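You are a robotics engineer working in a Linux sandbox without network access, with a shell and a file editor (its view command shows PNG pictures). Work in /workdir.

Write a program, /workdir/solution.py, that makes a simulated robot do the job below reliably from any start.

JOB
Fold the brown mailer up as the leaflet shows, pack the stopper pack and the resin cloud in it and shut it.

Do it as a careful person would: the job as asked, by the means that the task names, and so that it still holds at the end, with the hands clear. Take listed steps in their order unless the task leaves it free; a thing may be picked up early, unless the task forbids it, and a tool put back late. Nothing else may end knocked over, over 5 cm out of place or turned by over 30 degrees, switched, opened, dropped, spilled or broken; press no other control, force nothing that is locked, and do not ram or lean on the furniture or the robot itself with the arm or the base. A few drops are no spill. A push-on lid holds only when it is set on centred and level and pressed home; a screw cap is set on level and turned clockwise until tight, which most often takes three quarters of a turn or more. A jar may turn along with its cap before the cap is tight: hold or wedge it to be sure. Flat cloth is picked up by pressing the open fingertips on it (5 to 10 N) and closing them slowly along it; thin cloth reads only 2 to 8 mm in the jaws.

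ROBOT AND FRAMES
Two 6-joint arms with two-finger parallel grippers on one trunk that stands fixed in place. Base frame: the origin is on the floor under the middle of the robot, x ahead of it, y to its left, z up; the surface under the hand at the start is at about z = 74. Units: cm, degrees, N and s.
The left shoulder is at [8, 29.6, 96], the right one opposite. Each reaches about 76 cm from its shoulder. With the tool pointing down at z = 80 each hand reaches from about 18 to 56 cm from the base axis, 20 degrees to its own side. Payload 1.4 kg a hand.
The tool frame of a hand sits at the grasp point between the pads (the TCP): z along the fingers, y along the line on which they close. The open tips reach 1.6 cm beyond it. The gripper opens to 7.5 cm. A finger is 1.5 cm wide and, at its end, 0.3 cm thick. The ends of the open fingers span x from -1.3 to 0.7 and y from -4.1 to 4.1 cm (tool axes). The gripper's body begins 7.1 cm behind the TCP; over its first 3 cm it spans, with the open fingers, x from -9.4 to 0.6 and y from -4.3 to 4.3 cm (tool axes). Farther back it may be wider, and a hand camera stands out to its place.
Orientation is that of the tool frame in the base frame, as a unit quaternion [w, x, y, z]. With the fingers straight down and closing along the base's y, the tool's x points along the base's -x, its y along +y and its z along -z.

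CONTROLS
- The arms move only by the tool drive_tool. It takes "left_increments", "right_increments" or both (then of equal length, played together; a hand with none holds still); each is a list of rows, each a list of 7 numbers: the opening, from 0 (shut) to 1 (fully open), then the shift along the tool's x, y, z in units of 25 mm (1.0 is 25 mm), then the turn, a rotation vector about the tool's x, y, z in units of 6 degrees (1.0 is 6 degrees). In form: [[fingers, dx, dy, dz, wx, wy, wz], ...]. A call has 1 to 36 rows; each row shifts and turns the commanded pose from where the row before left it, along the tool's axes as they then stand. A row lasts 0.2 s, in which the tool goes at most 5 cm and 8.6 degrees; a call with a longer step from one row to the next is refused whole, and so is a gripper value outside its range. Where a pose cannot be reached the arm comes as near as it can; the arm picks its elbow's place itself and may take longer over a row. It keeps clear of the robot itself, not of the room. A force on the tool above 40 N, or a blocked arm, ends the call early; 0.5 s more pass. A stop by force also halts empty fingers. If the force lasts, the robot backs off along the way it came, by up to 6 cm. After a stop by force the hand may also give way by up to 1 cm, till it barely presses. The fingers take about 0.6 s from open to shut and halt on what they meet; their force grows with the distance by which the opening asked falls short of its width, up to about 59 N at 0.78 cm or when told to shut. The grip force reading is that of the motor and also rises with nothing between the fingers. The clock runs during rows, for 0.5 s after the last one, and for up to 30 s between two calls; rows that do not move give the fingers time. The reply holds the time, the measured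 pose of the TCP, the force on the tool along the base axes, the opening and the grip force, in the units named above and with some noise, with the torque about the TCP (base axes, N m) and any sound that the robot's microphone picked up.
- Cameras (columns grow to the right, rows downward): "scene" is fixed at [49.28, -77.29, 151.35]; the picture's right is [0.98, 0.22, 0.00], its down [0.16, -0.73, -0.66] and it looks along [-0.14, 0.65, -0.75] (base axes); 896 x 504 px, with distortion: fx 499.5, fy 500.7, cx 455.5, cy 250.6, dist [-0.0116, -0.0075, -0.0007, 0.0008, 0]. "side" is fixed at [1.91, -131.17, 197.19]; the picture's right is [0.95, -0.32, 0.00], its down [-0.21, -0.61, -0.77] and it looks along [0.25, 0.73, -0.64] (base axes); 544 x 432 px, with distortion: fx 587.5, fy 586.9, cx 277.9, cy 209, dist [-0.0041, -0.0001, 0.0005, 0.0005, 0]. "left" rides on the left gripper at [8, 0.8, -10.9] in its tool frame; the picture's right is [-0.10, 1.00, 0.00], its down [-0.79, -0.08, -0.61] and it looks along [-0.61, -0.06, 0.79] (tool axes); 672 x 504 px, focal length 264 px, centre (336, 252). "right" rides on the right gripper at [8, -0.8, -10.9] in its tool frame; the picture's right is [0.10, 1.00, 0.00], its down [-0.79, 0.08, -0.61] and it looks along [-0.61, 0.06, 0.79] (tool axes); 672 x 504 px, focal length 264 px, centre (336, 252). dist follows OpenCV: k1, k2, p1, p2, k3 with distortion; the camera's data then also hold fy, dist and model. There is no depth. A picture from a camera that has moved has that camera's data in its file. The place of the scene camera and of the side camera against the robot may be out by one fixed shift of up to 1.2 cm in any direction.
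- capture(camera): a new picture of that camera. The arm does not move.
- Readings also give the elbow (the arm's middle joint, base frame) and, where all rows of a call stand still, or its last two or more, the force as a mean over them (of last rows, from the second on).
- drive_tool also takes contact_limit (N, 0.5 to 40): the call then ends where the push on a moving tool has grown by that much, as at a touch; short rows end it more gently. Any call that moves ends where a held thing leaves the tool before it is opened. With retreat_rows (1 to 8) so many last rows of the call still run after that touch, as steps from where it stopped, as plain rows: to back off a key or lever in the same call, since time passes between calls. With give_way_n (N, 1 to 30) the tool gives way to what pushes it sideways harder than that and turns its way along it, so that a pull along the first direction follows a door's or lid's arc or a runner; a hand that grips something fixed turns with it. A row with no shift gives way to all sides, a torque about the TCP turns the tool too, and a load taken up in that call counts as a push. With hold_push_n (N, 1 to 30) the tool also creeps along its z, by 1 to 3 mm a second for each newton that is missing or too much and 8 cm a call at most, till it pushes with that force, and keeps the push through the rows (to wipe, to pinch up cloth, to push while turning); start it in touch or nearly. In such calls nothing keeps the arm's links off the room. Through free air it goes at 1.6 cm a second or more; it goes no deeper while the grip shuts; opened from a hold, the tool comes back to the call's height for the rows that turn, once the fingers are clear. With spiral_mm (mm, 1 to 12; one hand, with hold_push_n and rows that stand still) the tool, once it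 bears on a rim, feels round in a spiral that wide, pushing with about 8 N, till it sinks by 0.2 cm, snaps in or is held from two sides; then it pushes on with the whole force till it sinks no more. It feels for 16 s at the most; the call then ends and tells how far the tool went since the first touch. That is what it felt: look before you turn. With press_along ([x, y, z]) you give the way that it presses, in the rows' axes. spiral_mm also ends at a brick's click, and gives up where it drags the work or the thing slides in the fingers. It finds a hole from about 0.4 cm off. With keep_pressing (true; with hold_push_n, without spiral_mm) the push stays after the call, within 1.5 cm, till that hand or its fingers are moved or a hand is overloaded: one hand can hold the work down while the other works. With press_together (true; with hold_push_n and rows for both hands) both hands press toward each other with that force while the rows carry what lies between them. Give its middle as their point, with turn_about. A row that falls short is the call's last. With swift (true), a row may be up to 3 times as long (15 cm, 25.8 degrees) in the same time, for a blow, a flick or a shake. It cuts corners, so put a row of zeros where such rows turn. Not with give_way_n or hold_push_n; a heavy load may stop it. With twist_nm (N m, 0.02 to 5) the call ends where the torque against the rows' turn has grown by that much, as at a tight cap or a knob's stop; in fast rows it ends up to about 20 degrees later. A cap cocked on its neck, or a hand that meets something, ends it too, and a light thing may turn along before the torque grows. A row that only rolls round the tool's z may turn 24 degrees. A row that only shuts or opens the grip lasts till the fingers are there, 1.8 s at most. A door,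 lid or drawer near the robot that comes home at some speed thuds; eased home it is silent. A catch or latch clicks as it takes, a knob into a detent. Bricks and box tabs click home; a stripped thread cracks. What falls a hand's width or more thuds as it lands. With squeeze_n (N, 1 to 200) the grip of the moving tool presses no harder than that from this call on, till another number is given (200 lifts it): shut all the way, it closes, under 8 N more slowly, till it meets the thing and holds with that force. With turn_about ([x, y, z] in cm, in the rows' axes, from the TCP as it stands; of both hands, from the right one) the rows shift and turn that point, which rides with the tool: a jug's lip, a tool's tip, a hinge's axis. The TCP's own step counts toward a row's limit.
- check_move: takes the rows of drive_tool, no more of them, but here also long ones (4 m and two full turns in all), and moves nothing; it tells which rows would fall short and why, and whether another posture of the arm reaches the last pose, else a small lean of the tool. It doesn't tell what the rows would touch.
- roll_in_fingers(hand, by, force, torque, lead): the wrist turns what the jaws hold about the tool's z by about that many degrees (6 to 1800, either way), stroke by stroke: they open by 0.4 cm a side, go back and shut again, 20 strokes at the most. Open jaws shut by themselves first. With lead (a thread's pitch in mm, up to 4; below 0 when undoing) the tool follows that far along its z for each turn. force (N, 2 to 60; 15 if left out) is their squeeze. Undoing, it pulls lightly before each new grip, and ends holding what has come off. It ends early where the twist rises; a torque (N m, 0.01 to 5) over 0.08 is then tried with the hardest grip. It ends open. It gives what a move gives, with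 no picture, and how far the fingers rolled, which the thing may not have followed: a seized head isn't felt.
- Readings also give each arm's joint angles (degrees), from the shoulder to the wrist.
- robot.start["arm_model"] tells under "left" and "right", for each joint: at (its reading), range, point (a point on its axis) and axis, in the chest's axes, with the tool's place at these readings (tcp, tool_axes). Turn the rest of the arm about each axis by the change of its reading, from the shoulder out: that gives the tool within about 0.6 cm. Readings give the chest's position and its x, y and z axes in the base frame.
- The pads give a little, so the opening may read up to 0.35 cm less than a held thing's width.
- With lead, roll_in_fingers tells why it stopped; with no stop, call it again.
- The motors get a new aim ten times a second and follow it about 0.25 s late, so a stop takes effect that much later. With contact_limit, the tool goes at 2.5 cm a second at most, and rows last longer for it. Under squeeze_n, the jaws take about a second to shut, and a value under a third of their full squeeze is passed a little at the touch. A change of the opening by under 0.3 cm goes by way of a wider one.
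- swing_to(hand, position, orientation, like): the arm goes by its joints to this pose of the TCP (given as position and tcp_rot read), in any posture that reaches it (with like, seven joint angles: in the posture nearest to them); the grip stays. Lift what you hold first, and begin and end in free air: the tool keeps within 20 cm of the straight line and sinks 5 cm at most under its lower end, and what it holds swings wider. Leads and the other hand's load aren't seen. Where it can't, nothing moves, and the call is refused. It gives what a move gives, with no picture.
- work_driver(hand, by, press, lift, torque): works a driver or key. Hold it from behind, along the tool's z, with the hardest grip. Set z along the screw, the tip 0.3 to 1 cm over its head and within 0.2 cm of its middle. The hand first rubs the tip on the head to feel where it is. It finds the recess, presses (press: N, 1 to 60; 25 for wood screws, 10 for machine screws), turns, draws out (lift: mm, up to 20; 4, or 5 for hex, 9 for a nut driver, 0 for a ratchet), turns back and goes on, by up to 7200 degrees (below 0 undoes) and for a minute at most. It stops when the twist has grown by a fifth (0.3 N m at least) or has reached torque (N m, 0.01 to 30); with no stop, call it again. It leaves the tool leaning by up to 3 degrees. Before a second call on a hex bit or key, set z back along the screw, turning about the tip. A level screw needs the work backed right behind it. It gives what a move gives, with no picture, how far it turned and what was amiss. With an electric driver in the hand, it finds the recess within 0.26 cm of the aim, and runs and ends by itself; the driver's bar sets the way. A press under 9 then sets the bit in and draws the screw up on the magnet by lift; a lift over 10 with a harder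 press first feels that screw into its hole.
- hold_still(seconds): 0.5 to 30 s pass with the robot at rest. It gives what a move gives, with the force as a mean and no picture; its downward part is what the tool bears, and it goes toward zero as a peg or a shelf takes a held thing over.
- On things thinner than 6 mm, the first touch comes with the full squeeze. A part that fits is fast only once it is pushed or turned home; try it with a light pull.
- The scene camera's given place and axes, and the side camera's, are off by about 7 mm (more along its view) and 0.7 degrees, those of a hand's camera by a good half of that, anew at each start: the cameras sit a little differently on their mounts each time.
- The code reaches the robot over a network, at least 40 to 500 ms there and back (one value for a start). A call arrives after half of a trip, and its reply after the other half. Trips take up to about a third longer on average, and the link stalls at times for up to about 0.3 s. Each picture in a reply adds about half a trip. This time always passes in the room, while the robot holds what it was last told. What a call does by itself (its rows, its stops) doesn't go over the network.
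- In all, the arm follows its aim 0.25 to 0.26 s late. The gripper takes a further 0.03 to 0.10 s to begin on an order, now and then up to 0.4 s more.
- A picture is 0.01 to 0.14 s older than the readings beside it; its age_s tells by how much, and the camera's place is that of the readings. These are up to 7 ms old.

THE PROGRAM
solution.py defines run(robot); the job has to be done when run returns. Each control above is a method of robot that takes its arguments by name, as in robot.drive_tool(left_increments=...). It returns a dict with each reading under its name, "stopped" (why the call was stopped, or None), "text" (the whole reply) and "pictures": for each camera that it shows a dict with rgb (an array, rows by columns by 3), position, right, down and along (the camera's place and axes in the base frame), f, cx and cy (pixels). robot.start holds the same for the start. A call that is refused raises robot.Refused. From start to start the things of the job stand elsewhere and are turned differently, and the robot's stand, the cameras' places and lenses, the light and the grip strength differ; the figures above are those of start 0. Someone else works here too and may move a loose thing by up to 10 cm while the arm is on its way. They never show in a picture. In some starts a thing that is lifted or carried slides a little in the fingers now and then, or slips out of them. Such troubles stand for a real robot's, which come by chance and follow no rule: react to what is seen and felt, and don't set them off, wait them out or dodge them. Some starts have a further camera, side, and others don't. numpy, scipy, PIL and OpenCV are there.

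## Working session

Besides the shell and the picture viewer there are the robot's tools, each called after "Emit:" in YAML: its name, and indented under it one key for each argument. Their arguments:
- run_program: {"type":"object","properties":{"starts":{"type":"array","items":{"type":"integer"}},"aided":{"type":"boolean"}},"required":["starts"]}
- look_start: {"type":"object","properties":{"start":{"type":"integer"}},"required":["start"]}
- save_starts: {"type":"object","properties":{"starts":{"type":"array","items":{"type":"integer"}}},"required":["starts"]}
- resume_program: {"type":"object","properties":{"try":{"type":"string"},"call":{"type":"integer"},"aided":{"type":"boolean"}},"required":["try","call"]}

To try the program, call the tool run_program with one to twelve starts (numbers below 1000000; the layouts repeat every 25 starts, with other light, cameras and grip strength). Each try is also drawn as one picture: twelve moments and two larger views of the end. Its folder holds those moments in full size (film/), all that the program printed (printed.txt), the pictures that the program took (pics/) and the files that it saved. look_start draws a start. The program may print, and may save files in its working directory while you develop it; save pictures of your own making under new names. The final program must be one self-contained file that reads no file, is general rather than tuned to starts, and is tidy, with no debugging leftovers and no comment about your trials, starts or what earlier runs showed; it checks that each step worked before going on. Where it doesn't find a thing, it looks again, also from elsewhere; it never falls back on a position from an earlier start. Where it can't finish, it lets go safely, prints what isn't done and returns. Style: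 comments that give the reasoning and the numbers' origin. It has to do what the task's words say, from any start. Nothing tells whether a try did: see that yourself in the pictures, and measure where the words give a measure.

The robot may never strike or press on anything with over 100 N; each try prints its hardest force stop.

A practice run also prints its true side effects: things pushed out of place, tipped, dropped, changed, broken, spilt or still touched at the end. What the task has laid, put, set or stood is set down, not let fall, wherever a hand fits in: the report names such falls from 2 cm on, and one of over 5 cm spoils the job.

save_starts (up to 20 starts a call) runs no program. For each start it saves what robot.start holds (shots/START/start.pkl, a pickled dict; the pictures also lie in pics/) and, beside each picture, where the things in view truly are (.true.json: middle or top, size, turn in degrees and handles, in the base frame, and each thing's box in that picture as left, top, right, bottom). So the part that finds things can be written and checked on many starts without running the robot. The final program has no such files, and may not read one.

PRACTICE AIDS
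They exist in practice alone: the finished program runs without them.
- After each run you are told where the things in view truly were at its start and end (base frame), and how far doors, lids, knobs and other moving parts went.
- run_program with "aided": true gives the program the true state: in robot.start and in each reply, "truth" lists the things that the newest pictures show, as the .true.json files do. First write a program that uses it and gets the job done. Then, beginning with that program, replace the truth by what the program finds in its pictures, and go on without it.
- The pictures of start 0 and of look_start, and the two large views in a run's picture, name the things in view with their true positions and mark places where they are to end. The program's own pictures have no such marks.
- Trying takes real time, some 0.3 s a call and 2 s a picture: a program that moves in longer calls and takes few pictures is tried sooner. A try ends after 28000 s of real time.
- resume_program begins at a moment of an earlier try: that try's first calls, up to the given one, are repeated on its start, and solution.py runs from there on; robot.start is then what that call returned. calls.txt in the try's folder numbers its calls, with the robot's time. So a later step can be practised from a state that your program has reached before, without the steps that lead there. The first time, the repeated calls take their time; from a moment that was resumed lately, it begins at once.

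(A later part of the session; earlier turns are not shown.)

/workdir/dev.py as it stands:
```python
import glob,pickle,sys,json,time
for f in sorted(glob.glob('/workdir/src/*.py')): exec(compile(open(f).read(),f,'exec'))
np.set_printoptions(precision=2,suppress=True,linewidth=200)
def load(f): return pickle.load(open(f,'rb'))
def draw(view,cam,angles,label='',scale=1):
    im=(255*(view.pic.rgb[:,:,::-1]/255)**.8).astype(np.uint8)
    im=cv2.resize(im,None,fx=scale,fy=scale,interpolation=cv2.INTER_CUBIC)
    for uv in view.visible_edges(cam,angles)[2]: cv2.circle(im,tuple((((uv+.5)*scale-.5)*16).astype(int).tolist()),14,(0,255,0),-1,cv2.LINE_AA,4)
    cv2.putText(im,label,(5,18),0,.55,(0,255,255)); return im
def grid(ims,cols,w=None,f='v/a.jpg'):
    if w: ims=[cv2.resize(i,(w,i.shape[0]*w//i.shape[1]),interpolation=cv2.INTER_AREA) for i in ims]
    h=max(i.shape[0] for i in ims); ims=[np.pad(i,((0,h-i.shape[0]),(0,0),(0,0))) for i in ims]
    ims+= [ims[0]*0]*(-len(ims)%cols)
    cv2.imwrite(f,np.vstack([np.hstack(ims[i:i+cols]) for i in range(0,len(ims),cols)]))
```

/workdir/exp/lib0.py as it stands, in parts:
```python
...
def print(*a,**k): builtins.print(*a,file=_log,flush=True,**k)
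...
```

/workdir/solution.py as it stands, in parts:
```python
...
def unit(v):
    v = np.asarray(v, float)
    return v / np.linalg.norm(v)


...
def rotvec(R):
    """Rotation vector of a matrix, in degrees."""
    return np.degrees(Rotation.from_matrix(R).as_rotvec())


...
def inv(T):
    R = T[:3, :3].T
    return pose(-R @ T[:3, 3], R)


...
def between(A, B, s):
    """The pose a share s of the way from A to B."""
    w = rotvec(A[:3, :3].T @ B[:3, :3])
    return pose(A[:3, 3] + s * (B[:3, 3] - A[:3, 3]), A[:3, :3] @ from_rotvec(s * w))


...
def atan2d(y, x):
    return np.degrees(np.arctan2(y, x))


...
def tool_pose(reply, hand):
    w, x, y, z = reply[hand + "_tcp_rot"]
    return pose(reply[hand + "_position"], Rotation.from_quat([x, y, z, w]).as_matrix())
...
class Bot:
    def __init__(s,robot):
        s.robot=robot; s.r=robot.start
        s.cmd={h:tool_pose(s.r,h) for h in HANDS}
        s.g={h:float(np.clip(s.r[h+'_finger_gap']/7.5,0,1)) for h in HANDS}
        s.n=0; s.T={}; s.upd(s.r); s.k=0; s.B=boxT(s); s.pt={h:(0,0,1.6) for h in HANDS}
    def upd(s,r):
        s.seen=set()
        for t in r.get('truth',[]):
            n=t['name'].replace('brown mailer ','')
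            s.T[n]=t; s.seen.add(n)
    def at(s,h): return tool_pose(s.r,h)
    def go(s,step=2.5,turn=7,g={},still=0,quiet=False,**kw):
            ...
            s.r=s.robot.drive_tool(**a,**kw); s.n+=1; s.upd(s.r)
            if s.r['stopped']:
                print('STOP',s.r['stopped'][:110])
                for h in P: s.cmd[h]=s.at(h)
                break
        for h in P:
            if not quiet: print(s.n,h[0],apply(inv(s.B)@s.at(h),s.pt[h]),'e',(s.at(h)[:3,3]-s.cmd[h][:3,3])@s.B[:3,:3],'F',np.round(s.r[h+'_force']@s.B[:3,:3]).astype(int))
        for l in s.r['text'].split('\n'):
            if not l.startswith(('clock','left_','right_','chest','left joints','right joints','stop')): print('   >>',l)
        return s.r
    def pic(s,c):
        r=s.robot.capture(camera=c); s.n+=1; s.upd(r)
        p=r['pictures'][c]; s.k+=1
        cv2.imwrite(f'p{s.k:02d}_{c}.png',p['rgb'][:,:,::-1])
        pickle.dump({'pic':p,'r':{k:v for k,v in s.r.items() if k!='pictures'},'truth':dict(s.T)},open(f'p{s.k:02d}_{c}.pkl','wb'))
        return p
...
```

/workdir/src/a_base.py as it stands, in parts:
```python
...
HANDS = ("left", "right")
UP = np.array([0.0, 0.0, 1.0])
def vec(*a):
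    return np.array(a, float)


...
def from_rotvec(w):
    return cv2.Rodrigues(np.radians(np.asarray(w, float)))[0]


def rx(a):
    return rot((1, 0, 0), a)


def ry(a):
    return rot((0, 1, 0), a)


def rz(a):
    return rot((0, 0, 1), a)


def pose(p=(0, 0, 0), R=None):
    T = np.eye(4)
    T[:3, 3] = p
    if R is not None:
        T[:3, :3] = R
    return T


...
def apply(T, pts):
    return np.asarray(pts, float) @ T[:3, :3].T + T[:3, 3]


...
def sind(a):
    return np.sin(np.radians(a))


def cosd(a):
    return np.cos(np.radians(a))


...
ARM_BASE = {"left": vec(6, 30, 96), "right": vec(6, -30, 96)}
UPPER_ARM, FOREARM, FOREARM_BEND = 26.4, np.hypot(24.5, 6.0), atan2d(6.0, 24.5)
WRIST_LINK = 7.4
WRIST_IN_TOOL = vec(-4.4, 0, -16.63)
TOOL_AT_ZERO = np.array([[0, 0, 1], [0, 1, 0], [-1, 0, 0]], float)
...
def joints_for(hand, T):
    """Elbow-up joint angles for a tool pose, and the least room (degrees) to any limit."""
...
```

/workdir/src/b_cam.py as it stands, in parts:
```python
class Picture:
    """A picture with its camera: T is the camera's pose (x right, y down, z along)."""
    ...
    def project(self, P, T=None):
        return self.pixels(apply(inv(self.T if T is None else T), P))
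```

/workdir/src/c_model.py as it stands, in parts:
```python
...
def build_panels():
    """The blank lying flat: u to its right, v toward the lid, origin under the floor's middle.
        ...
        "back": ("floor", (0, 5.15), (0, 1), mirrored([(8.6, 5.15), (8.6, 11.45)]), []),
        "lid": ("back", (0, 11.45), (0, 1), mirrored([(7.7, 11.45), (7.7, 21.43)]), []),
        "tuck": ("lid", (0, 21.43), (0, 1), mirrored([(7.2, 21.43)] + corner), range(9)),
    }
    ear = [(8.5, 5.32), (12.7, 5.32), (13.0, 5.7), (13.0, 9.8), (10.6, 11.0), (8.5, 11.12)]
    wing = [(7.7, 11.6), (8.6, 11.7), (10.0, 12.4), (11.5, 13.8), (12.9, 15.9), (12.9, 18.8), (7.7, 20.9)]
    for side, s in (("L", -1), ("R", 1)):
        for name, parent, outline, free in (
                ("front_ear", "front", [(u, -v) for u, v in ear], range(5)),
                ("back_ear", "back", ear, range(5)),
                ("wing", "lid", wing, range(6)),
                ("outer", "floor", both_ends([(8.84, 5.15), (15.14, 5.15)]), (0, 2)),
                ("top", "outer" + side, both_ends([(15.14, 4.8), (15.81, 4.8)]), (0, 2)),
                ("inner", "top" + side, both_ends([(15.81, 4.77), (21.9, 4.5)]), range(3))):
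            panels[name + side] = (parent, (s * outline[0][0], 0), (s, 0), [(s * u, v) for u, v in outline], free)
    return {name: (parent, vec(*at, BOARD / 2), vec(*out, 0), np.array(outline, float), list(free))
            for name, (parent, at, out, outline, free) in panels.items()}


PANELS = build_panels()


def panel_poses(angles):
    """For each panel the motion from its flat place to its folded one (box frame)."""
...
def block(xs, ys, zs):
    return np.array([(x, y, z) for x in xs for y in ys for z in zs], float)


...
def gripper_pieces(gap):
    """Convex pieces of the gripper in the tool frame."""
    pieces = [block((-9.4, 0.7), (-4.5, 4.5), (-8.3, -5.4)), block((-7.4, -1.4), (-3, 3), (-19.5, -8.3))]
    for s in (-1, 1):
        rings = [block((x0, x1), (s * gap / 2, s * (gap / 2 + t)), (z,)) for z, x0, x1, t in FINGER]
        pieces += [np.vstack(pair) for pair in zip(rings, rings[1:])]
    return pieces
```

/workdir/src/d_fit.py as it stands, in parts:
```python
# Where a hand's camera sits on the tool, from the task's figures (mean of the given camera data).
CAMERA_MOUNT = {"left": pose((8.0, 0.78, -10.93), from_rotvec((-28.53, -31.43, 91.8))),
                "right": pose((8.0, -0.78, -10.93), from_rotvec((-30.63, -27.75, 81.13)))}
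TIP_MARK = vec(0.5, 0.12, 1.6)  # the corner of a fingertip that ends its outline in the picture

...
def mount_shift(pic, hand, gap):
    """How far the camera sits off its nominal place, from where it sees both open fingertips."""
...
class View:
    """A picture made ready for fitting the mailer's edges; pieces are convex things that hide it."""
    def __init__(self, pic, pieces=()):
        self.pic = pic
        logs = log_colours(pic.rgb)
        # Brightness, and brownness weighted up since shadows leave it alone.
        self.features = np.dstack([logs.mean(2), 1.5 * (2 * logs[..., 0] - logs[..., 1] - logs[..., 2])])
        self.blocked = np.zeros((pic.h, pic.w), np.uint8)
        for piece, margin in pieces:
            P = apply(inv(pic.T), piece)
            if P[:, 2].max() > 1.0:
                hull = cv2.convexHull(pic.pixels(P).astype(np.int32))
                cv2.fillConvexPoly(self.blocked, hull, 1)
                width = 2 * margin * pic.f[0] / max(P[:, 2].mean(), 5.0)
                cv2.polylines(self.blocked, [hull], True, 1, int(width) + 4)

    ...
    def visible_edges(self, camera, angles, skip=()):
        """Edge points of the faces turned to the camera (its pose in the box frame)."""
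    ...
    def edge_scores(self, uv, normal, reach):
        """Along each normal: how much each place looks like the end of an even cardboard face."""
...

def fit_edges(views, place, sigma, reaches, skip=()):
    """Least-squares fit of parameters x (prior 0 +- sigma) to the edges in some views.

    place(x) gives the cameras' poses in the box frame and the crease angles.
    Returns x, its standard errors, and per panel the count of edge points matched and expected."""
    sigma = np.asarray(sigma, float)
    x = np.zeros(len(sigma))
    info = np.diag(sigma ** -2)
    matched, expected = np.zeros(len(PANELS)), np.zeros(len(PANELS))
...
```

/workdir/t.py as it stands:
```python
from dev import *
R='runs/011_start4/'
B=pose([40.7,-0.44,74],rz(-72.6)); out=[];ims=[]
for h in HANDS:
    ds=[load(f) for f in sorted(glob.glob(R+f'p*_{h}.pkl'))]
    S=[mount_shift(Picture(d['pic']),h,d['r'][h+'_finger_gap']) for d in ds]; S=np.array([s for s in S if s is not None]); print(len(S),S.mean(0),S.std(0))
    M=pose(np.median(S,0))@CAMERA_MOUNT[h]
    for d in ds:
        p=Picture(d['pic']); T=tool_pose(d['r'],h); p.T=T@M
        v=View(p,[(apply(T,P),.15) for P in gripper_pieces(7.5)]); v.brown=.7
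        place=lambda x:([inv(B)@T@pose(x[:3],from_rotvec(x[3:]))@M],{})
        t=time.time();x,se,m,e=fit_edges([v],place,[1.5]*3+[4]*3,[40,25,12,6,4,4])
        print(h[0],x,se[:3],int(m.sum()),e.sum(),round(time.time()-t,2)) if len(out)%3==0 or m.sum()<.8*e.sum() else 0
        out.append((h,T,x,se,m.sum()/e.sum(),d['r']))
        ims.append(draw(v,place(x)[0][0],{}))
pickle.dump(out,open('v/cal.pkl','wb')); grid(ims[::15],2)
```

View /workdir/v/a.jpg

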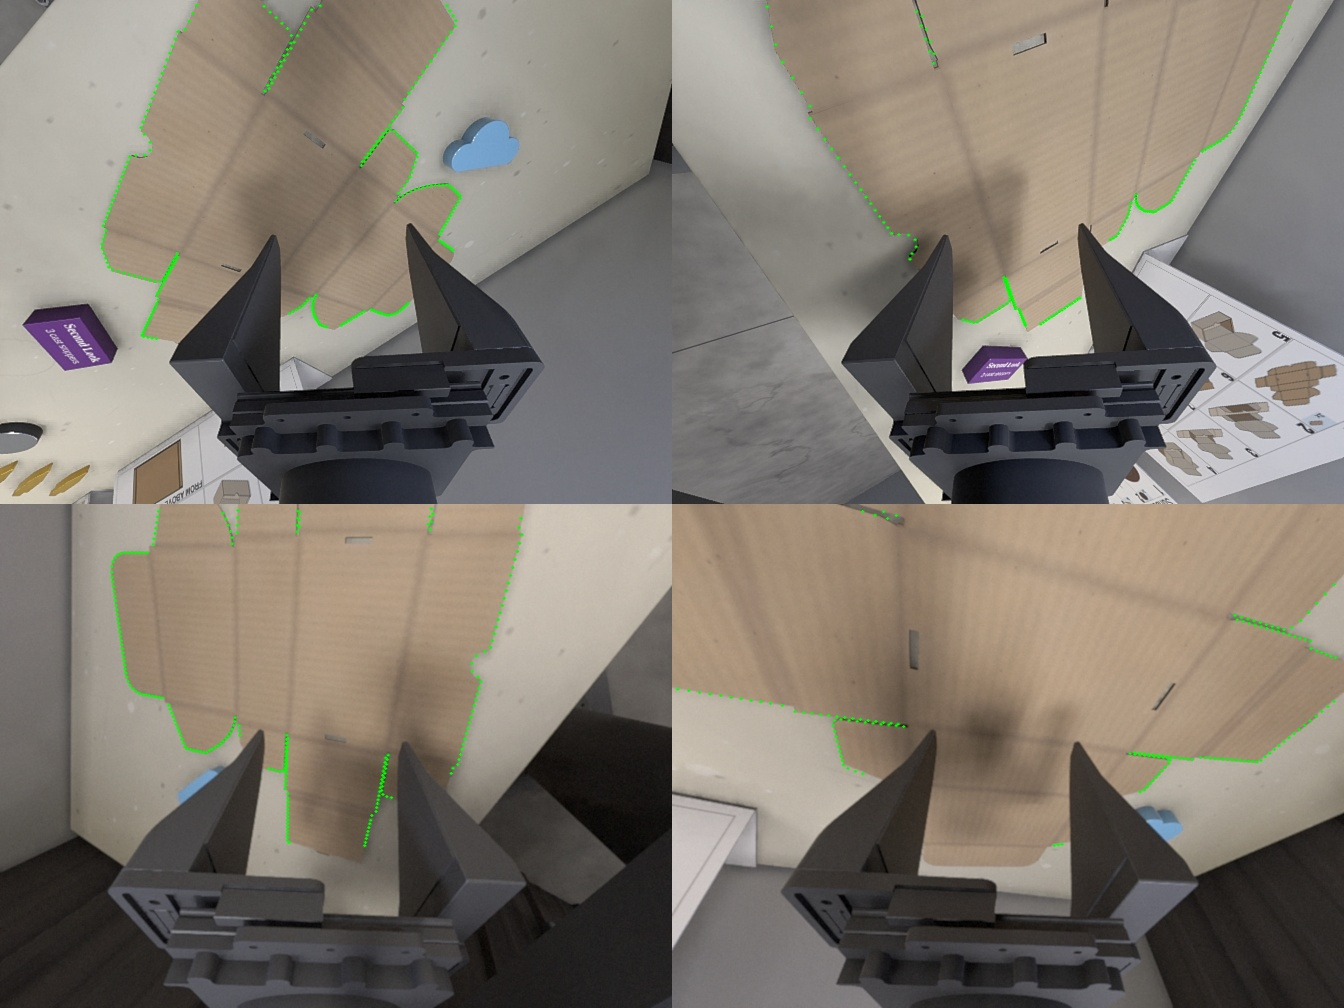

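```bash
cd /workdir; sed -i 's/TIP_MARK = vec(0.5, 0.12, 1.6)/TIP_MARK = vec(0.42, 0.2, 1.56)/; s/-28.53, -31.43, 91.8/-28.41, -31.38, 91.76/; s/-30.63, -27.75, 81.13/-30.57, -27.71, 81.14/' src/d_fit.py; python3 t.py >/dev/null; cat >> src/a_base.py <<'E'


def arm_chain(hand, q):
    """Tool pose for joint angles, with a point on each joint's axis and that axis."""
    R1 = rz(q[0])
    R2 = R1 @ ry(q[1])
    R3 = R2 @ ry(q[2])
    R4 = R3 @ ry(q[3])
    R5 = R4 @ rz(q[4])
    R = R5 @ rx(q[5]) @ TOOL_AT_ZERO
    shoulder = ARM_BASE[hand] + 2.0 * R1[:, 0]
    elbow = shoulder + UPPER_ARM * R2[:, 2]
    pitch = elbow + R3 @ (24.5, 0, 6.0)
    wrist = pitch + WRIST_LINK * R4[:, 0]
    points = np.array([ARM_BASE[hand], shoulder, elbow, pitch, wrist, wrist])
    axes = np.array([UP, R1[:, 1], R1[:, 1], R1[:, 1], R4[:, 2], R5[:, 0]])
    return pose(wrist - R @ WRIST_IN_TOOL, R), points, axes
E
cat > t2.py <<'E'
from dev import *
D=load('v/cal.pkl')
def grav(h,q):
    T,P,A=arm_chain(h,q)
    ms=[(1,1.5,(P[1]+P[2])/2),(2,1.0,(P[2]+P[3])/2),(3,.45,P[4]+4*A[4]),(4,.4,P[4]),(5,.75,apply(T,(-4.2,0,-9)))]
    return np.array([sum(m*.098*np.cross(c-P[j],-UP)@A[j] for k,m,c in ms if k>=j) for j in range(6)])
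for h in HANDS:
    print(h)
    X=[];G=[];Q=[];F=[]
    for hh,T,x,se,q,r in D:
        if hh!=h or se[:3].max()>.12: continue
        q0=joints_for(h,T)[0]; q1=joints_for(h,T@pose(x[:3],from_rotvec(x[3:])))[0]
        X.append(q1-q0);G.append(grav(h,q0));Q.append(q0)
        if h=='left' or len(X)<14: print(q0.round().astype(int),q1-q0,G[-1][1:].round(1))
    print(np.mean(X,0),np.std(X,0))
E
python3 t2.py
```

```text
left
[-41  51 -34  78  15 -13] [-0.76 -1.86  3.83 -3.68  0.53 -0.47] [11.9  5.2  0.  -0.1 -0. ]
[-27   7  62 -25   8 -62] [-0.26  0.06  1.72 -3.42  0.2   1.05] [ 5.3  4.3  1.4 -0.   0. ]
[-44  31   1  36   0 -42] [-0.65 -1.22  2.93 -3.22  0.85  0.53] [10.2  5.7  0.8  0.   0. ]
[-13  46 -17  59 -22 -41] [-0.18 -2.82  4.96 -4.37  0.65  0.09] [11.5  5.2  0.2  0.2  0. ]
[-64  30  12  45  25  23] [-0.92  0.25  1.05 -2.1   0.69 -0.2 ] [ 9.1  4.8  0.3 -0.2 -0. ]
[-22  55 -37  79 -23  13] [-0.34 -3.14  5.84 -5.31  0.53 -0.44] [12.3  5.1 -0.   0.2  0. ]
[-22  56 -37  79 -24  12] [-0.58 -2.98  5.9  -5.19  0.43 -0.57] [12.3  5.1 -0.   0.2  0. ]
[-22  55 -37  79 -24  13] [-0.29 -3.02  5.67 -5.11  0.5  -0.45] [12.3  5.1 -0.   0.2  0. ]
[-14  59 -26  62 -30 -41] [-0.31 -3.29  6.32 -5.67  0.74  0.03] [12.4  4.9  0.   0.3  0. ]
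[-27  31  13  38 -24  27] [-0.47 -1.07  2.45 -3.42  0.43 -0.39] [9.3 4.9 0.4 0.2 0. ]
[-33  58 -33  71 -18  47] [-0.25 -2.49  5.19 -5.15  0.12 -0.42] [12.4  5.1 -0.   0.2  0. ]
[-41  41  -7  41  25 -47] [-1.06  0.44  0.05 -0.41  1.67 -1.23] [11.1  5.5  0.6 -0.2 -0. ]
[-41  42  -7  41  26 -47] [-0.92 -0.22  1.45 -1.59  1.42 -0.69] [11.2  5.5  0.6 -0.2 -0. ]
[-41  41  -7  42  25 -47] [-1.37  0.61 -0.23 -0.21  1.74 -1.38] [11.2  5.5  0.6 -0.2 -0. ]
[-45  43 -15  67  19 -56] [-0.71 -0.5   1.44 -1.82  0.72 -0.69] [11.   5.1  0.  -0.2 -0. ]
[-59  38  10  25  24  24] [-0.2  -0.42  1.47 -1.88  0.3   0.49] [10.3  4.9  0.6 -0.2 -0. ]
[-26  33  13  43  -8 -74] [-1.11 -0.58  1.08 -1.51  1.49 -0.65] [9.3 4.6 0.2 0.1 0. ]
[-54  47   1  30  37  19] [-0.65 -0.06  1.59 -2.37  0.89  0.01] [11.1  4.7  0.5 -0.3 -0. ]
[-31  24  31  -4 -26  -2] [-0.89 -0.87  2.34 -3.26  1.55 -0.24] [8.6 5.  1.2 0.2 0. ]
[-58  18  24  35  10  72] [ 0.09 -0.01 -0.25 -0.43 -0.74  0.67] [ 7.8  5.1  0.5 -0.1 -0. ]
[-26  36  15  17 -37  85] [-0.39 -0.8   2.05 -2.99  0.4  -0.29] [10.   4.9  0.8  0.3 -0. ]
[-26  36  15  17 -37  86] [-0.31 -0.78  1.94 -2.81  0.37 -0.08] [10.   4.9  0.8  0.3 -0. ]
[-26  36  15  17 -38  86] [-0.61 -0.64  1.96 -2.94  0.35 -0.24] [10.   4.9  0.8  0.3 -0. ]
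[-0.57 -1.1   2.64 -2.99  0.69 -0.24] [0.35 1.23 2.01 1.59 0.56 0.55]
right
[19 47 -9 54  8 60] [ 0.61  2.14 -3.48  3.1  -2.04 -0.87] [11.1  4.9  0.1 -0.1 -0. ]
[ 32  52 -19  53  20 -77] [ 0.05  1.63 -2.16  2.08 -1.91 -1.65] [12.   5.2  0.3 -0.2 -0. ]
[ 51  46  19 -13 -43 -66] [ 0.04  2.86 -1.27 -1.6  -2.81 -3.95] [10.6  4.3  1.1  0.3  0. ]
[ 47  56 -37  75  -3 -55] [ 0.48  1.36 -1.17  1.17 -2.73 -1.27] [12.4  5.2  0.1  0.  -0. ]
[ 62  49 -24  63 -24 -41] [-0.04  1.41 -0.76  0.89 -2.45 -2.18] [11.9  5.3  0.2  0.2  0. ]
[25 32 19  8 29 29] [ 0.15  1.94 -1.61  1.37 -1.8  -1.96] [ 9.7  5.1  1.  -0.2 -0. ]
[25 32 19  8 30 28] [ 0.04  1.94 -1.51  1.24 -1.75 -1.97] [ 9.8  5.1  1.  -0.2 -0. ]
[25 32 19  7 29 29] [ 0.25  1.96 -1.76  1.58 -1.7  -2.14] [ 9.7  5.1  1.  -0.2 -0. ]
[ 50  63 -28  61 -28 -42] [ 0.13  1.57 -1.68  1.4  -2.57 -1.67] [12.5  4.8 -0.   0.3  0. ]
[ 41  19  30   5 -11  -3] [ 0.18  1.67 -1.13  1.21 -1.92 -2.39] [8.2 5.4 1.1 0.1 0. ]
[30 30 22 17 15 13] [ 0.69  1.36 -1.55  1.81 -2.87 -1.27] [ 9.1  4.8  0.8 -0.1 -0. ]
[ 43  15  34   6 -14  -1] [-0.07  1.63 -0.93  0.93 -1.74 -2.35] [7.6 5.3 1.1 0.1 0. ]
[ 43  16  34   6 -14  -1] [-0.2   1.59 -0.99  0.91 -1.71 -2.54] [7.6 5.3 1.1 0.1 0. ]
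[ 0.2   1.76 -1.64  1.41 -2.11 -1.96] [0.28 0.43 0.78 0.91 0.44 0.66]
```

```bash
cd /workdir; sed -i '/^for h in HANDS:/,$d' t2.py; cat >> t2.py <<'E'
def feats(h,T,r):
    q=joints_for(h,T)[0]; T,P,A=arm_chain(h,q); p=T[:3,3]; R=T[:3,:3]
    J=np.hstack([np.cross(A,p-P)*np.pi/180,A]).T
    tool=np.block([[R,0*R],[0*R,R]])
    base=np.block([[np.eye(3),(np.cross(np.eye(3),p-ARM_BASE[h])*np.pi/180).T],[0*R,np.eye(3)]])
    tau=J.T@np.hstack([np.array(r[h+'_force'])*180/np.pi/100,r[h+'_wrist_torque']])
    return dict(off=J*1.2,tool=tool*[.2,.2,.2,.4,.4,.4],base=base*[.2,.2,.2,.3,.3,.3],sag=J*grav(h,q)*[0,.15,.15,.5,.5,.5],
      gain=J*(q-[0,40,0,40,0,0])*.01,ecc=np.hstack([J*sind(q),J*cosd(q)])*.7,ecc2=np.hstack([J*sind(2*q),J*cosd(2*q)])*.3,fr=J*np.tanh(tau/[.5,1,1,.1,.1,.05])*.15)
for h in HANDS:
  d=[e for e in D if e[0]==h and e[3][:3].max()<.12]
  Y=np.array([np.hstack([T[:3,:3]@x[:3],T[:3,:3]@x[3:]]) for _,T,x,*_ in d]); Fs=[feats(h,e[1],e[5]) for e in d]
  W=1/vec(.1,.1,.1,.25,.25,.25)
  for keys in ('off','off tool','off tool base','off tool sag','off tool base sag','off tool base gain','off tool base ecc','off tool base sag ecc','off tool base sag ecc ecc2','off tool base sag fr'):
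    A=np.array([np.hstack([f[k] for k in keys.split()]) for f in Fs]); E=[]
    for i in range(len(d)):
        m=np.arange(len(d))!=i; a=(A[m]*W[:,None]).reshape(-1,A.shape[2]); y=(Y[m]*W).ravel()
        c=np.linalg.solve(a.T@a+np.eye(a.shape[1]),a.T@y); E.append(Y[i]-A[i]@c)
    print(h,np.std(E,0),keys)
    if keys=='off tool base sag': print('   ',c)
E
python3 t2.py
```

```text
left [0.18 0.19 0.14 0.56 0.56 0.4 ] off
left [0.13 0.2  0.12 0.47 0.5  0.39] off tool
left [0.14 0.17 0.11 0.35 0.36 0.37] off tool base
left [0.14 0.2  0.13 0.51 0.45 0.39] off tool sag
left [0.14 0.17 0.1  0.36 0.34 0.37] off tool base sag
    [ 0.24 -0.04  0.12 -1.27 -0.17  0.5   0.57  0.15  0.26 -0.46 -1.27  0.14 -3.31 -1.38 -0.17  1.68 -1.38  0.06  0.    0.15 -0.05  0.83  0.23  0.08]
left [0.13 0.17 0.1  0.36 0.35 0.39] off tool base gain
left [0.13 0.18 0.11 0.33 0.32 0.39] off tool base ecc
left [0.13 0.18 0.11 0.33 0.32 0.39] off tool base sag ecc
left [0.13 0.18 0.11 0.32 0.3  0.4 ] off tool base sag ecc ecc2
left [0.14 0.16 0.09 0.32 0.36 0.41] off tool base sag fr
right [0.14 0.19 0.23 0.27 0.41 0.36] off
right [0.14 0.19 0.23 0.3  0.38 0.39] off tool
right [0.13 0.12 0.15 0.32 0.36 0.27] off tool base
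right [0.12 0.17 0.19 0.35 0.37 0.38] off tool sag
right [0.13 0.13 0.16 0.32 0.36 0.27] off tool base sag
    [ 0.37  0.93 -0.63  1.39 -1.27 -1.1   0.39 -0.19 -0.33  0.29  0.03 -0.34  2.3   0.37 -1.99 -1.16 -2.33  0.09  0.   -0.08  0.03  0.32 -0.51 -0.04]
right [0.13 0.13 0.15 0.32 0.38 0.31] off tool base gain
right [0.12 0.13 0.16 0.35 0.4  0.3 ] off tool base ecc
right [0.12 0.12 0.16 0.39 0.37 0.3 ] off tool base sag ecc
right [0.12 0.12 0.17 0.4  0.37 0.31] off tool base sag ecc ecc2
right [0.13 0.12 0.13 0.32 0.38 0.28] off tool base sag fr
```

```bash
cd /workdir; python3 - <<'E'
s=open('src/d_fit.py').read()
s=s[:s.index('def fit_edges')]+'''def nudged(T, x):
    """A pose shifted by x[:3] and turned about its own origin by x[3:6], along the outer axes."""
    return pose(T[:3, 3] + x[:3], from_rotvec(x[3:6]) @ T[:3, :3])


def pose_change(A, B):
    return np.concatenate([B[:3, 3] - A[:3, 3], rotvec(B[:3, :3] @ A[:3, :3].T)])


def fit_edges(view, camera, angles, prior, reaches, start=None, skip=()):
    """Fit a change x (camera pose in the box frame, then crease angles) to the edges in a view.

    Returns x, its covariance, and for each panel how many edge points matched and were expected."""
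    def place(x):
        return nudged(camera, x), {name: angles[name] + d for name, d in zip(CREASES, x[6:])}

    x = np.zeros(len(prior)) if start is None else start.copy()
    info = firm = np.linalg.inv(prior)
    matched, expected = np.zeros(len(PANELS)), np.zeros(len(PANELS))
    for reach in reaches:
        owner, local, uv, normal = view.visible_edges(*place(x), skip)
        if not len(owner):
            break
        scores = view.edge_scores(uv, normal, reach)
        # The three best peaks on each normal stay candidates, placed to a fraction of a pixel.
        before, mid, after = scores[:, :-2], scores[:, 1:-1], scores[:, 2:]
        peaks = np.where((mid >= before) & (mid > after) & (mid > 0.15), mid, 0)
        fine = np.clip((after - before) / (2 * (2 * mid - before - after) + 1e-9), -0.5, 0.5)
        best = np.argsort(-peaks, 1)[:, :3]
        peaks = np.take_along_axis(peaks, best, 1)
        spots = np.take_along_axis(np.arange(1 - reach, reach) + fine, best, 1)

        def offsets(x):
            moved, folded = place(x)
            poses = np.array(list(panel_poses(folded).values()))
            P = np.einsum("nij,nj->ni", poses[owner, :3, :3], local) + poses[owner, :3, 3]
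            return np.sum((view.pic.project(P, moved) - uv) * normal, 1)

        J = np.array([offsets(x + 0.01 * e) / 0.01 for e in np.eye(len(x))]).T
        dx = np.zeros(len(x))
        for scale in np.maximum(reach * vec(0.8, 0.6, 0.45, 0.3, 0.22, 0.15), 1.0):
            w = peaks ** 2 * np.exp(-0.5 * ((spots - (J @ dx)[:, None]) / scale) ** 2)
            total = w.sum(1)
            target = (w * spots).sum(1) / (total + 1e-12)
            # Neighbouring points share their errors, so each counts a sixth.
            weight = total / (total + 0.03) / scale ** 2 / 6
            info = J.T @ (J * weight[:, None]) + firm
            dx = np.linalg.solve(info, J.T @ (weight * target) - firm @ x)
        x = x + dx
        hit = ((np.abs(spots - (J @ dx)[:, None]) < 1.8) & (peaks > 0.2)).any(1)
        matched, expected = np.bincount(owner, hit, len(PANELS)), np.bincount(owner, None, len(PANELS))
    return x, np.linalg.inv(info), dict(zip(PANELS, matched)), dict(zip(PANELS, expected))
'''
s=s.replace("        self.blocked = np.zeros","        self.brown = 0.7\n        self.blocked = np.zeros")
open('src/d_fit.py','w').write(s)
s=open('src/c_model.py').read()
s=s.replace("PANELS = build_panels()\n","PANELS = build_panels()\nCREASES = list(PANELS)[1:]\n")
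s+='''

def arm_capsules(hand, T):
    """The arm's links, wrist motors and camera as (end, end, radius) in the base frame."""
    _, P, A = arm_chain(hand, joints_for(hand, T)[0])
    lift = np.cross(unit(P[3] - P[2]), A[2])
    return [(P[1], P[2], 4.0), (P[2], P[2] + 5.5 * lift, 4.5), (P[2] + 5.5 * lift, P[3], 3.8),
            (P[3], P[4] + 6 * A[4], 3.8), (P[4] + 3 * A[4], P[4] + 7 * A[4], 3.6),
            (*apply(T, [(-4.4, 0, -9), (-4.4, 0, -17)]), 3.3),
            (*apply(T, [(-1.5, 0, -11.8), (8, 0, -11.8)]), 0.8),
            (*apply(T, [(8.4, -0.8, -11.8), (8.4, 0.8, -11.8)]), 1.8)]
'''
open('src/c_model.py','w').write(s)
E
cat > src/e_state.py <<'E'


TABLE_Z = 74.0
# Spread of an arm's errors: joint zeros (degrees), then the hand's and the base's seat (cm, degrees).
ARM_SPREAD = vec(*[1.3] * 6, 0.15, 0.15, 0.15, 0.5, 0.5, 0.5, 0.25, 0.25, 0.4, 0.4, 0.4, 0.3)
ARM_PLAY = vec(0.12, 0.12, 0.1, 0.3, 0.3, 0.3)  # what is left from pose to pose (backlash)
FIXED_CAMERA_SPREAD = vec(1.2, 1.2, 1.2, 0.8, 0.8, 0.8)


class Estimate:
    """One Kalman filter over the arms' and cameras' errors and the mailer's pose and creases."""

    def __init__(self):
        spreads = {"left": ARM_SPREAD, "right": ARM_SPREAD, "scene": FIXED_CAMERA_SPREAD,
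                   "side": FIXED_CAMERA_SPREAD, "play": ARM_PLAY, "box": vec(2, 2, 0.01, 0.02, 0.02, 4)}
        spreads.update({name: vec(0.1) for name in CREASES})
        self.at, n = {}, 0
        for name, spread in spreads.items():
            self.at[name] = slice(n, n + len(spread))
            n += len(spread)
        self.x = np.zeros(n)
        self.P = np.diag(np.concatenate(list(spreads.values())) ** 2)
        self.mount = dict(CAMERA_MOUNT)

    def assume(self, name, value, spread):
        """Forget what was known of one part and start it afresh."""
        s = self.at[name]
        self.x[s] = value
        self.P[s, :] = self.P[:, s] = 0
        self.P[s, s] = np.diag(np.atleast_1d(spread) ** 2.0)

    def assume_box(self, T, cm, deg):
        self.assume("box", (T[0, 3], T[1, 3], 0, 0, 0, atan2d(T[1, 0], T[0, 0])), (cm, cm, 0.01, 0.02, 0.02, deg))

    def box(self, x=None):
        b = (self.x if x is None else x)[self.at["box"]]
        return pose(b[:3] + TABLE_Z * UP, rz(b[5]) @ from_rotvec((b[3], b[4], 0)))

    def angles(self):
        return {name: self.x[self.at[name]][0] for name in CREASES}

    def spread(self, name):
        return np.sqrt(np.diag(self.P)[self.at[name]])

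    @staticmethod
    def error_model(hand, T):
        """How each of an arm's errors moves the tool at a read pose."""
        _, points, axes = arm_chain(hand, joints_for(hand, T)[0])
        p, R, O = T[:3, 3], T[:3, :3], np.zeros((3, 3))
        joints = np.hstack([np.radians(np.cross(axes, p - points)), axes]).T
        lever = np.radians(np.cross(np.eye(3), p - ARM_BASE[hand])).T
        return np.hstack([joints, np.block([[R, O], [O, R]]), np.block([[np.eye(3), lever], [O, np.eye(3)]])])

    def true_pose(self, hand, read):
        return nudged(read, self.error_model(hand, read) @ self.x[self.at[hand]])

    def read_pose(self, hand, true):
        """The reading at which the tool truly stands at a pose."""
        read = true
        for _ in range(2):
            read = nudged(true, -self.error_model(hand, read) @ self.x[self.at[hand]])
        return read

    def see(self, name, view, read, least=0.55, tries=None, skip=()):
        """Learn from a view; read is the tool's reading or the fixed camera's given pose.

        tries lists other first guesses ({crease or "box": value}); the best fit is taken.
        Returns per panel the edge points matched and expected, or None if too few match."""
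        self.assume("play", 0, ARM_PLAY)
        model = self.error_model(name, read) if name in HANDS else None

        def camera(x):
            if model is None:
                return inv(self.box(x)) @ nudged(read, x[self.at[name]])
            return inv(self.box(x)) @ nudged(read, model @ x[self.at[name]] + x[self.at["play"]]) @ self.mount[name]

        n = len(self.x)
        now = camera(self.x)
        G = np.zeros((6 + len(CREASES), n))
        G[6:, n - len(CREASES):] = np.eye(len(CREASES))
        for part in (name, "play", "box"):
            for i in range(n)[self.at[part]]:
                G[:6, i] = pose_change(now, camera(self.x + 1e-3 * np.eye(n)[i])) / 1e-3
        S = G @ self.P @ G.T + 1e-8 * np.eye(len(G))
        # Search as far along the edges' normals as the present doubt about the pose calls for.
        doubt = np.sqrt(np.diag(S))
        far = view.pic.f[0] * (doubt[:3].max() / np.linalg.norm(now[:3, 3]) + np.radians(doubt[3:6].max()))
        far = max(far, view.pic.f[0] * np.radians(doubt[6:].max()) * 8 / np.linalg.norm(now[:3, 3]))
        reaches = [r for r in (40, 25, 14) if r < 2.5 * far and (model is not None or r < 20)] + [8, 5, 4, 4]
        best = None
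        for guess in tries or [{}]:
            x = self.x.copy()
            for part, value in guess.items():
                x[self.at[part]] = value
            start = np.concatenate([pose_change(now, camera(x)), (x - self.x)[-len(CREASES):]])
            fit = fit_edges(view, now, self.angles(), S, reaches, start, skip)
            matched, expected = sum(fit[2].values()), sum(fit[3].values())
            merit = matched - 0.5 * expected - 0.5 * fit[0] @ np.linalg.solve(S, fit[0])
            if best is None or merit > best[0]:
                best = (merit, matched, expected, fit)
        _, matched, expected, (y, after, *counts) = best
        trace_fit(self, name, view, now, y, matched, expected)  # DEBUG
        if matched < max(25, least * expected):
            return None
        K = self.P @ G.T @ np.linalg.inv(S)
        step = K @ y
        # A second pass makes up for the curvature of large corrections.
        step = step + K[:, :6] @ (y[:6] - pose_change(now, camera(self.x + step)))
        self.x = self.x + step
        self.P = self.P - K @ (S - after) @ K.T
        self.P = (self.P + self.P.T) / 2
        return counts
E
cat > src/f_rig.py <<'E'


class Failed(Exception):
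    """A step could not be done."""


FULL_GAP = 7.5
TIP = vec(0, 0, 1.6)


def facing(z, x):
    """Tool orientation with the fingers along z and the camera's side toward x."""
    z = unit(z)
    x = unit(np.asarray(x, float) - z * np.dot(x, z))
    return np.array([x, np.cross(z, x), z]).T


def lean(azimuth, tilt):
    """The direction that is tilted from straight down toward an azimuth."""
    return vec(sind(tilt) * cosd(azimuth), sind(tilt) * sind(azimuth), -cosd(tilt))


def tip_at(p, R, point=TIP):
    """Tool pose that puts a point of the tool (by default the middle of the tips) at p."""
    return pose(np.asarray(p, float) - R @ np.asarray(point, float), R)


class Rig:
    """The robot with its errors taken out: poses given to it and got from it are true ones."""

    def __init__(self, robot):
        self.robot = robot
        self.reply = robot.start
        self.est = Estimate()
        self.command = {h: tool_pose(self.reply, h) for h in HANDS}
        self.gap = {h: min(self.reply[h + "_finger_gap"], FULL_GAP) for h in HANDS}
        self.shifts = {h: [] for h in HANDS}

    def where(self, hand):
        return self.est.true_pose(hand, tool_pose(self.reply, hand))

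    def aim(self, hand):
        return self.est.true_pose(hand, self.command[hand])

    def force(self, hand):
        return np.array(self.reply[hand + "_force"], float)

    def move(self, paths, step=2.5, turn=7.0, settle=0, **options):
        """Lead hands through waypoints, each a pose or (pose, gap), step cm a row at most.

        The n-th waypoints of both hands are reached together. Returns False if the robot stopped."""
        paths = {h: p if isinstance(p, list) else [p] for h, p in paths.items()}
        rows = {h: [(self.command[h], self.gap[h])] for h in paths}
        for i in range(max(map(len, paths.values()))):
            legs, n = {}, 1
            for h, path in paths.items():
                A, a = B, b = rows[h][-1]
                if i < len(path):
                    B, b = path[i] if isinstance(path[i], tuple) else (path[i], a)
                    B = A if B is None else self.est.read_pose(h, B)
                legs[h] = (A, a, B, b)
                d = pose_change(A, B)
                n = max(n, np.linalg.norm(d[:3]) / step, np.linalg.norm(d[3:]) / turn, abs(b - a) / (2 * step))
            n = int(np.ceil(n - 1e-6))
            for h, (A, a, B, b) in legs.items():
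                rows[h] += [(between(A, B, k / n), a + (b - a) * k / n) for k in range(1, n + 1)]
        rows = {h: r[1:] + r[-1:] * settle for h, r in rows.items()}
        trace_plan(self, rows)  # DEBUG
        for first in range(0, len(next(iter(rows.values()))), 36):
            calls = {}
            for h in rows:
                calls[h + "_increments"] = []
                for T, gap in rows[h][first:first + 36]:
                    D = inv(self.command[h]) @ T
                    self.command[h], self.gap[h] = T, gap
                    row = (np.clip(gap / FULL_GAP, 0, 1), *D[:3, 3] / 2.5, *rotvec(D[:3, :3]) / 6)
                    calls[h + "_increments"].append([float(v) for v in row])
            self.reply = self.robot.drive_tool(**calls, **options)
            trace_move(self, rows)  # DEBUG
            if self.reply["stopped"] or "out of reach" in self.reply["text"]:
                # The robot then takes up its command from where the hand has got to.
                for h in rows:
                    if h + " hand" in self.reply["text"]:
                        self.command[h] = tool_pose(self.reply, h)
                return False
        return True

    def picture(self, camera):
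        """A new picture with the camera's best known pose, and the pose that the robot gave."""
        pic = Picture(self.robot.capture(camera=camera)["pictures"][camera])
        if camera not in HANDS:
            read, pic.T = pic.T, nudged(pic.T, self.est.x[self.est.at[camera]])
            return pic, read
        gap = self.reply[camera + "_finger_gap"]
        if gap > 7 and len(self.shifts[camera]) < 7:
            shift = mount_shift(pic, camera, gap)
            if shift is not None:
                self.shifts[camera].append(shift)
                self.est.mount[camera] = pose(np.median(self.shifts[camera], 0)) @ CAMERA_MOUNT[camera]
        pic.T = self.where(camera) @ self.est.mount[camera]
        return pic, tool_pose(self.reply, camera)

    def view(self, camera, pic):
        """The picture with the places blanked out where the arms are."""
        pieces = []
        ball = np.vstack([np.eye(3), -np.eye(3), block((-1, 1), (-1, 1), (-1, 1)) / 3 ** 0.5]) * 1.1
        for h in HANDS:
            T = self.where(h)
            margin = 0.1 if h == camera else 0.4
            pieces += [(apply(T, P), margin) for P in gripper_pieces(self.reply[h + "_finger_gap"])]
            if h != camera:
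                pieces += [(np.vstack([a + r * ball, b + r * ball]), 0.3) for a, b, r in arm_capsules(h, T)]
        return View(pic, pieces)

    def look(self, camera, **options):
        pic, read = self.picture(camera)
        return self.est.see(camera, self.view(camera, pic), read, **options)
E
cat > exp/dbg.py <<'E'
# ---- development only
import builtins, pickle, time, copy, os
np.set_printoptions(precision=2,suppress=True,linewidth=200)
class G: n=0; T={}; seen=set(); log=None; verbose=True; rig=None; pt={}
def log(*a):
    if G.log is None: G.log=open('log.txt','w')
    builtins.print(*a,file=G.log,flush=True)
NAMES={'front wall':'front','back wall':'back','lid':'lid','tuck flap':'tuck'}
for _s,_S in (('left','L'),('right','R')):
    for _a,_b in (('front ear','front_ear'),('back ear','back_ear'),('lid wing','wing'),('outer wall','outer'),('wall top','top'),('inner wall','inner')): NAMES[_s+' '+_a]=_b+_S
def _upd(r):
    G.seen=set()
    for t in r.get('truth',[]):
        n=t['name'].replace('brown mailer ',''); n=NAMES.get(n,n); G.T[n]=t; G.seen.add(n)
class Spy:
    def __init__(s,robot): s._r=robot; s.start=robot.start; s.Refused=robot.Refused; _upd(robot.start)
    def __getattr__(s,name):
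        def f(**k):
            r=getattr(s._r,name)(**k); G.n+=1; _upd(r)
            if name=='capture': cv2.imwrite(f"p{G.n:03d}_{k['camera']}.jpg",r['pictures'][k['camera']]['rgb'][:,:,::-1])
            return r
        return f
def true_box():
    m=G.T['brown mailer']; return pose([*m['centre'][:2],74],rz(m['yaw']))
def tell(label=''):
    if 'brown mailer' not in G.T: return log('   ',label)
    m=G.T['brown mailer']
    log('    TRUE',label,m['centre'],m['yaw'],m.get('tilt'),' '.join(f"{n}{'=' if n in G.seen else '?'}{t['now']:.0f}" for n,t in sorted(G.T.items()) if 'now' in t and abs(t['now'])>0.9))
def trace_fit(est,name,view,now,y,m,e):
    cam=nudged(now,y); ang={n:a+d for (n,a),d in zip(est.angles().items(),y[6:])}
    im=np.ascontiguousarray(view.pic.rgb[:,:,::-1])
    for uv in view.visible_edges(cam,ang)[2]: cv2.circle(im,tuple((uv*16).astype(int).tolist()),10,(0,255,0),-1,cv2.LINE_AA,4)
    cv2.imwrite(f'f{G.n:03d}_{name}.jpg',im)
    if G.verbose or m<.7*e: log(G.n,'fit',name,int(m),int(e),y[:6],' '.join(f'{n}={a:.0f}' for n,a in sorted(ang.items()) if abs(a)>.9))
def trace_plan(rig,rows):
    for h,r in rows.items():
        q,m=min((joints_for(h,T) for T,_ in r),key=lambda a:a[1])
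        if m<0: log('!! unreachable',h,round(m,1),q.round())
def trace_move(rig,rows):
    B=rig.est.box()
    if G.verbose:
        for h in rows:
            pt=G.pt.get(h,TIP); a=apply(inv(B)@rig.where(h),pt)
            log(G.n,h[0],a,'e',a-apply(inv(B)@rig.aim(h),pt),'F',np.round(rig.force(h)@B[:3,:3]).astype(int),'g',rig.reply[h+'_finger_gap'])
    for l in rig.reply['text'].split('\n'):
        if not l.startswith(('clock','left_','right_','chest','left joints','right joints','stops so','hardest press')): log(G.n,'  >>',l[:150])
def checkpoint(obj,name):
    """save state so that resume_program can go on from this call"""
    rig=getattr(obj,'rig',obj); r=rig.robot; rig.robot=None
    d=dict(rig.__dict__); d['est']=dict(rig.est.__dict__); d.pop('reply'); rig.robot=r
    o={k:v for k,v in obj.__dict__.items() if k not in('rig','est')} if obj is not rig else {}
    pickle.dump((d,o,G.n,G.T),open(f'ck_{name}.pkl','wb')); log('CHECKPOINT',name,'call',G.n,'clock',rig.reply['clock'])
def restore(obj,blob):
    rig=getattr(obj,'rig',obj); d,o,G.n,T=pickle.loads(blob); d.pop('robot'); rig.est.__dict__.update(d.pop('est')); rig.__dict__.update(d); obj.__dict__.update(o); G.T={**T,**G.T}
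DOWN=np.diag([-1.,1,-1])
def quick_calib(rig,n=5):
    """aided: calibrate on the flat blank"""
    PARK={'left':pose([24,27,97],ry(-10)@DOWN),'right':pose([24,-30,97],ry(-10)@DOWN)}
    v=G.verbose; G.verbose=False
    rig.est.assume_box(true_box(),1,2); rig.move(PARK,4,8); rig.look('scene'); rig.look('side')
    B=rig.est.box()
    for h in HANDS:
        s=-1 if h=='left' else 1
        for p,t,y,r in (((6,0,14),25,0,0),((10,-6,8),10,15,70),((4,6,8),35,-20,-60),((14,0,8),15,-10,-30),((0,0,7),40,10,30))[:n]:
            p=apply(B,(s*p[0],p[1],p[2])); d=p-ARM_BASE[h]
            rig.move({h:tip_at(p,rz(atan2d(d[1],d[0]))@ry(-t)@rx(s*y)@rz(s*r)@DOWN)},4,8); rig.look(h)
        rig.move({h:PARK[h]},4,8)
    G.verbose=v; log('box',rig.est.x[rig.est.at['box']],[len(s) for s in rig.shifts.values()]); tell()
E
cat > mk <<'E'
#!/bin/bash
# mk exp.py [checkpoint.pkl]
cd /workdir; cat src/*.py exp/dbg.py > solution.py
if [ -n "$2" ]; then python3 -c "print('BLOB='+repr(open('$2','rb').read()))" >> solution.py; else echo BLOB=None >> solution.py; fi
cat $1 >> solution.py; python3 -m py_compile solution.py
E
cat > exp/e1.py <<'E'
def run(robot):
    rig=Rig(Spy(robot)); quick_calib(rig); checkpoint(rig,'cal'); B=rig.est.box()
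    Rr=facing(lean(120,30),-lean(120,90))
    Rl=facing(lean(0,15),(0,-1,0)); pt=G.pt['left']=(0,-3.75*np.sign(Rl[0,1]),1.6)
    L=lambda *p:B@tip_at(p,Rl,pt); R=lambda *p:B@tip_at(p,Rr,(.5,0,1.6)); G.pt['right']=(.5,0,1.6)
    rig.move({'right':[(R(5,-2.5,6),0),R(5,-2.5,1.5)],'left':[L(-22.6,-2.5,6),L(-22.6,-2.5,1.5)]})
    rig.move({'right':R(5,-2.5,-.4),'left':L(-22.6,-2.5,-.4)},.4)
    z=apply(inv(B)@rig.where('left'),pt)[2]+.05
    rig.move({'left':L(-22.6,-2.5,z)})
    for u in (-22,-21,-20,-19.5):
        rig.move({'left':L(u,-2.5,z)},.3);tell()
    rig.picture('left')
    for dz in (.2,.4,.6,1,2):
        rig.move({'left':L(u,-2.5,z+dz)},.08);tell()
    rig.picture('left')
    def arc(a,r): return {'left':L(-8.84-r*cosd(a),-2.5,z+r*sind(a))}
    for a in (20,30):
        rig.move(arc(a,11.),.3); tell()
    rig.picture('left')
    rig.move(arc(30,15)); tell()
E
./mk exp/e1.py
```

```text
(no output)
```

Emit:
run_program:
  starts: [4]
  aided: true

```text
start 4: the program ran to its end; ended at 69 s after 43 calls; force stops 0; side effects: mailer is still touched; picture: runs/012_start4/film.png
truly, at the start (base frame, cm): brown mailer middle [40.7, -0.4, 74.1], turned -73.0 degrees; stopper pack middle [37.9, -25.5, 75.0], turned -40.0 degrees; brown mailer inside top [41.1, -0.3, 74.3], turned -73.0 degrees; resin cloud middle [49.7, 21.4, 74.9], turned 58.0 degrees; brown mailer left front ear middle [29.7, 7.4, 74.1], turned to -0.0 degrees (shut 90.0, open 0.0); brown mailer left wall top middle [36.1, 14.3, 74.1], turned to -0.0 degrees (shut 90.0, open 0.0); brown mailer left inner wall middle [35.1, 17.6, 74.1], turned to -0.0 degrees (shut 90.0, open 0.0); brown mailer left outer wall middle [37.1, 11.0, 74.1], turned to -0.0 degrees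 (shut 90.0, open 0.0); brown mailer left back ear middle [45.3, 12.3, 74.1], turned to 0.0 degrees (shut 90.0, open 0.0); brown mailer front wall middle [32.8, -2.9, 74.1], turned to 0.0 degrees (shut 90.0, open 0.0); brown mailer right front ear middle [36.1, -13.1, 74.1], turned to -0.0 degrees (shut 90.0, open 0.0); brown mailer back wall middle [48.7, 2.0, 74.1], turned to -0.0 degrees (shut 90.0, open 0.0); brown mailer left lid wing middle [53.4, 14.0, 74.1], turned to 0.0 degrees (shut 90.0, open 0.0); brown mailer right outer wall middle [44.3, -11.9, 74.1], turned to -0.0 degrees (shut 90.0, open 0.0); brown mailer right wall top middle [45.3, -15.2, 74.1], turned to -0.0 degrees (shut 90.0, open 0.0); brown mailer lid middle [56.4, 4.5, 74.1], turned to -0.0 degrees (shut 90.0, open 0.0)
truly, at the end (base frame, cm): brown mailer middle [40.8, -0.4, 74.1], turned -72.0 degrees; stopper pack middle [37.9, -25.5, 75.0], turned -40.0 degrees; brown mailer inside top [41.1, -0.3, 74.3], turned -72.0 degrees; resin cloud middle [49.7, 21.4, 74.9], turned 58.0 degrees; brown mailer right outer wall middle [44.4, -11.9, 74.1], turned to 0.0 degrees (shut 90.0, open 0.0); brown mailer right front ear middle [36.3, -13.2, 74.2], turned to 0.0 degrees (shut 90.0, open 0.0); brown mailer front wall middle [32.9, -3.0, 74.2], turned to 0.0 degrees (shut 90.0, open 0.0); brown mailer left inner wall middle [35.0, 17.5, 74.2], turned to 0.2 degrees (shut 90.0, open 0.0); brown mailer right wall top middle [45.5, -15.2, 74.2], turned to -0.0 degrees (shut 90.0, open 0.0); brown mailer left wall top middle [36.0, 14.3, 74.2], turned to 0.1 degrees (shut 90.0, open 0.0); brown mailer right back ear middle [51.8, -8.2, 74.2], turned to 0.0 degrees (shut 90.0, open 0.0); brown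 mailer left outer wall middle [37.1, 11.0, 74.2], turned to 0.3 degrees (shut 90.0, open 0.0); brown mailer back wall middle [48.7, 2.1, 74.2], turned to 0.0 degrees (shut 90.0, open 0.0); brown mailer right inner wall middle [46.5, -18.4, 74.2], turned to -0.0 degrees (shut 90.0, open 0.0); brown mailer left front ear middle [29.7, 7.3, 74.2], turned to 0.0 degrees (shut 90.0, open 0.0); brown mailer left back ear middle [45.3, 12.3, 74.2], turned to -0.0 degrees (shut 90.0, open 0.0)
truly, parts that move: brown mailer left front ear turns from 90 (shut) to 0 (open) degrees: -0 at the start, -0 to -0 on the way, 0 at the end; brown mailer left wall top turns from 90 (shut) to 0 (open) degrees: -0 at the start, -0 to 9.1 on the way, 0.1 at the end; brown mailer left inner wall turns from 90 (shut) to 0 (open) degrees: -0 at the start, -0 to 8.6 on the way, 0.2 at the end; brown mailer left outer wall turns from 90 (shut) to 0 (open) degrees: -0 at the start, -0 to 6.4 on the way, 0.3 at the end; brown mailer left back ear turns from 90 (shut) to 0 (open) degrees: 0 at the start, 0 to 0 on the way, -0 at the end; brown mailer front wall turns from 90 (shut) to 0 (open) degrees: 0 at the start, 0 to 0 on the way, 0 at the end; brown mailer right front ear turns from 90 (shut) to 0 (open) degrees: -0 at the start, -0 to -0 on the way, 0 at the end; brown mailer back wall turns from 90 (shut) to 0 (open) degrees: -0 at the start, -0 to -0 on the way, 0 at the end
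```

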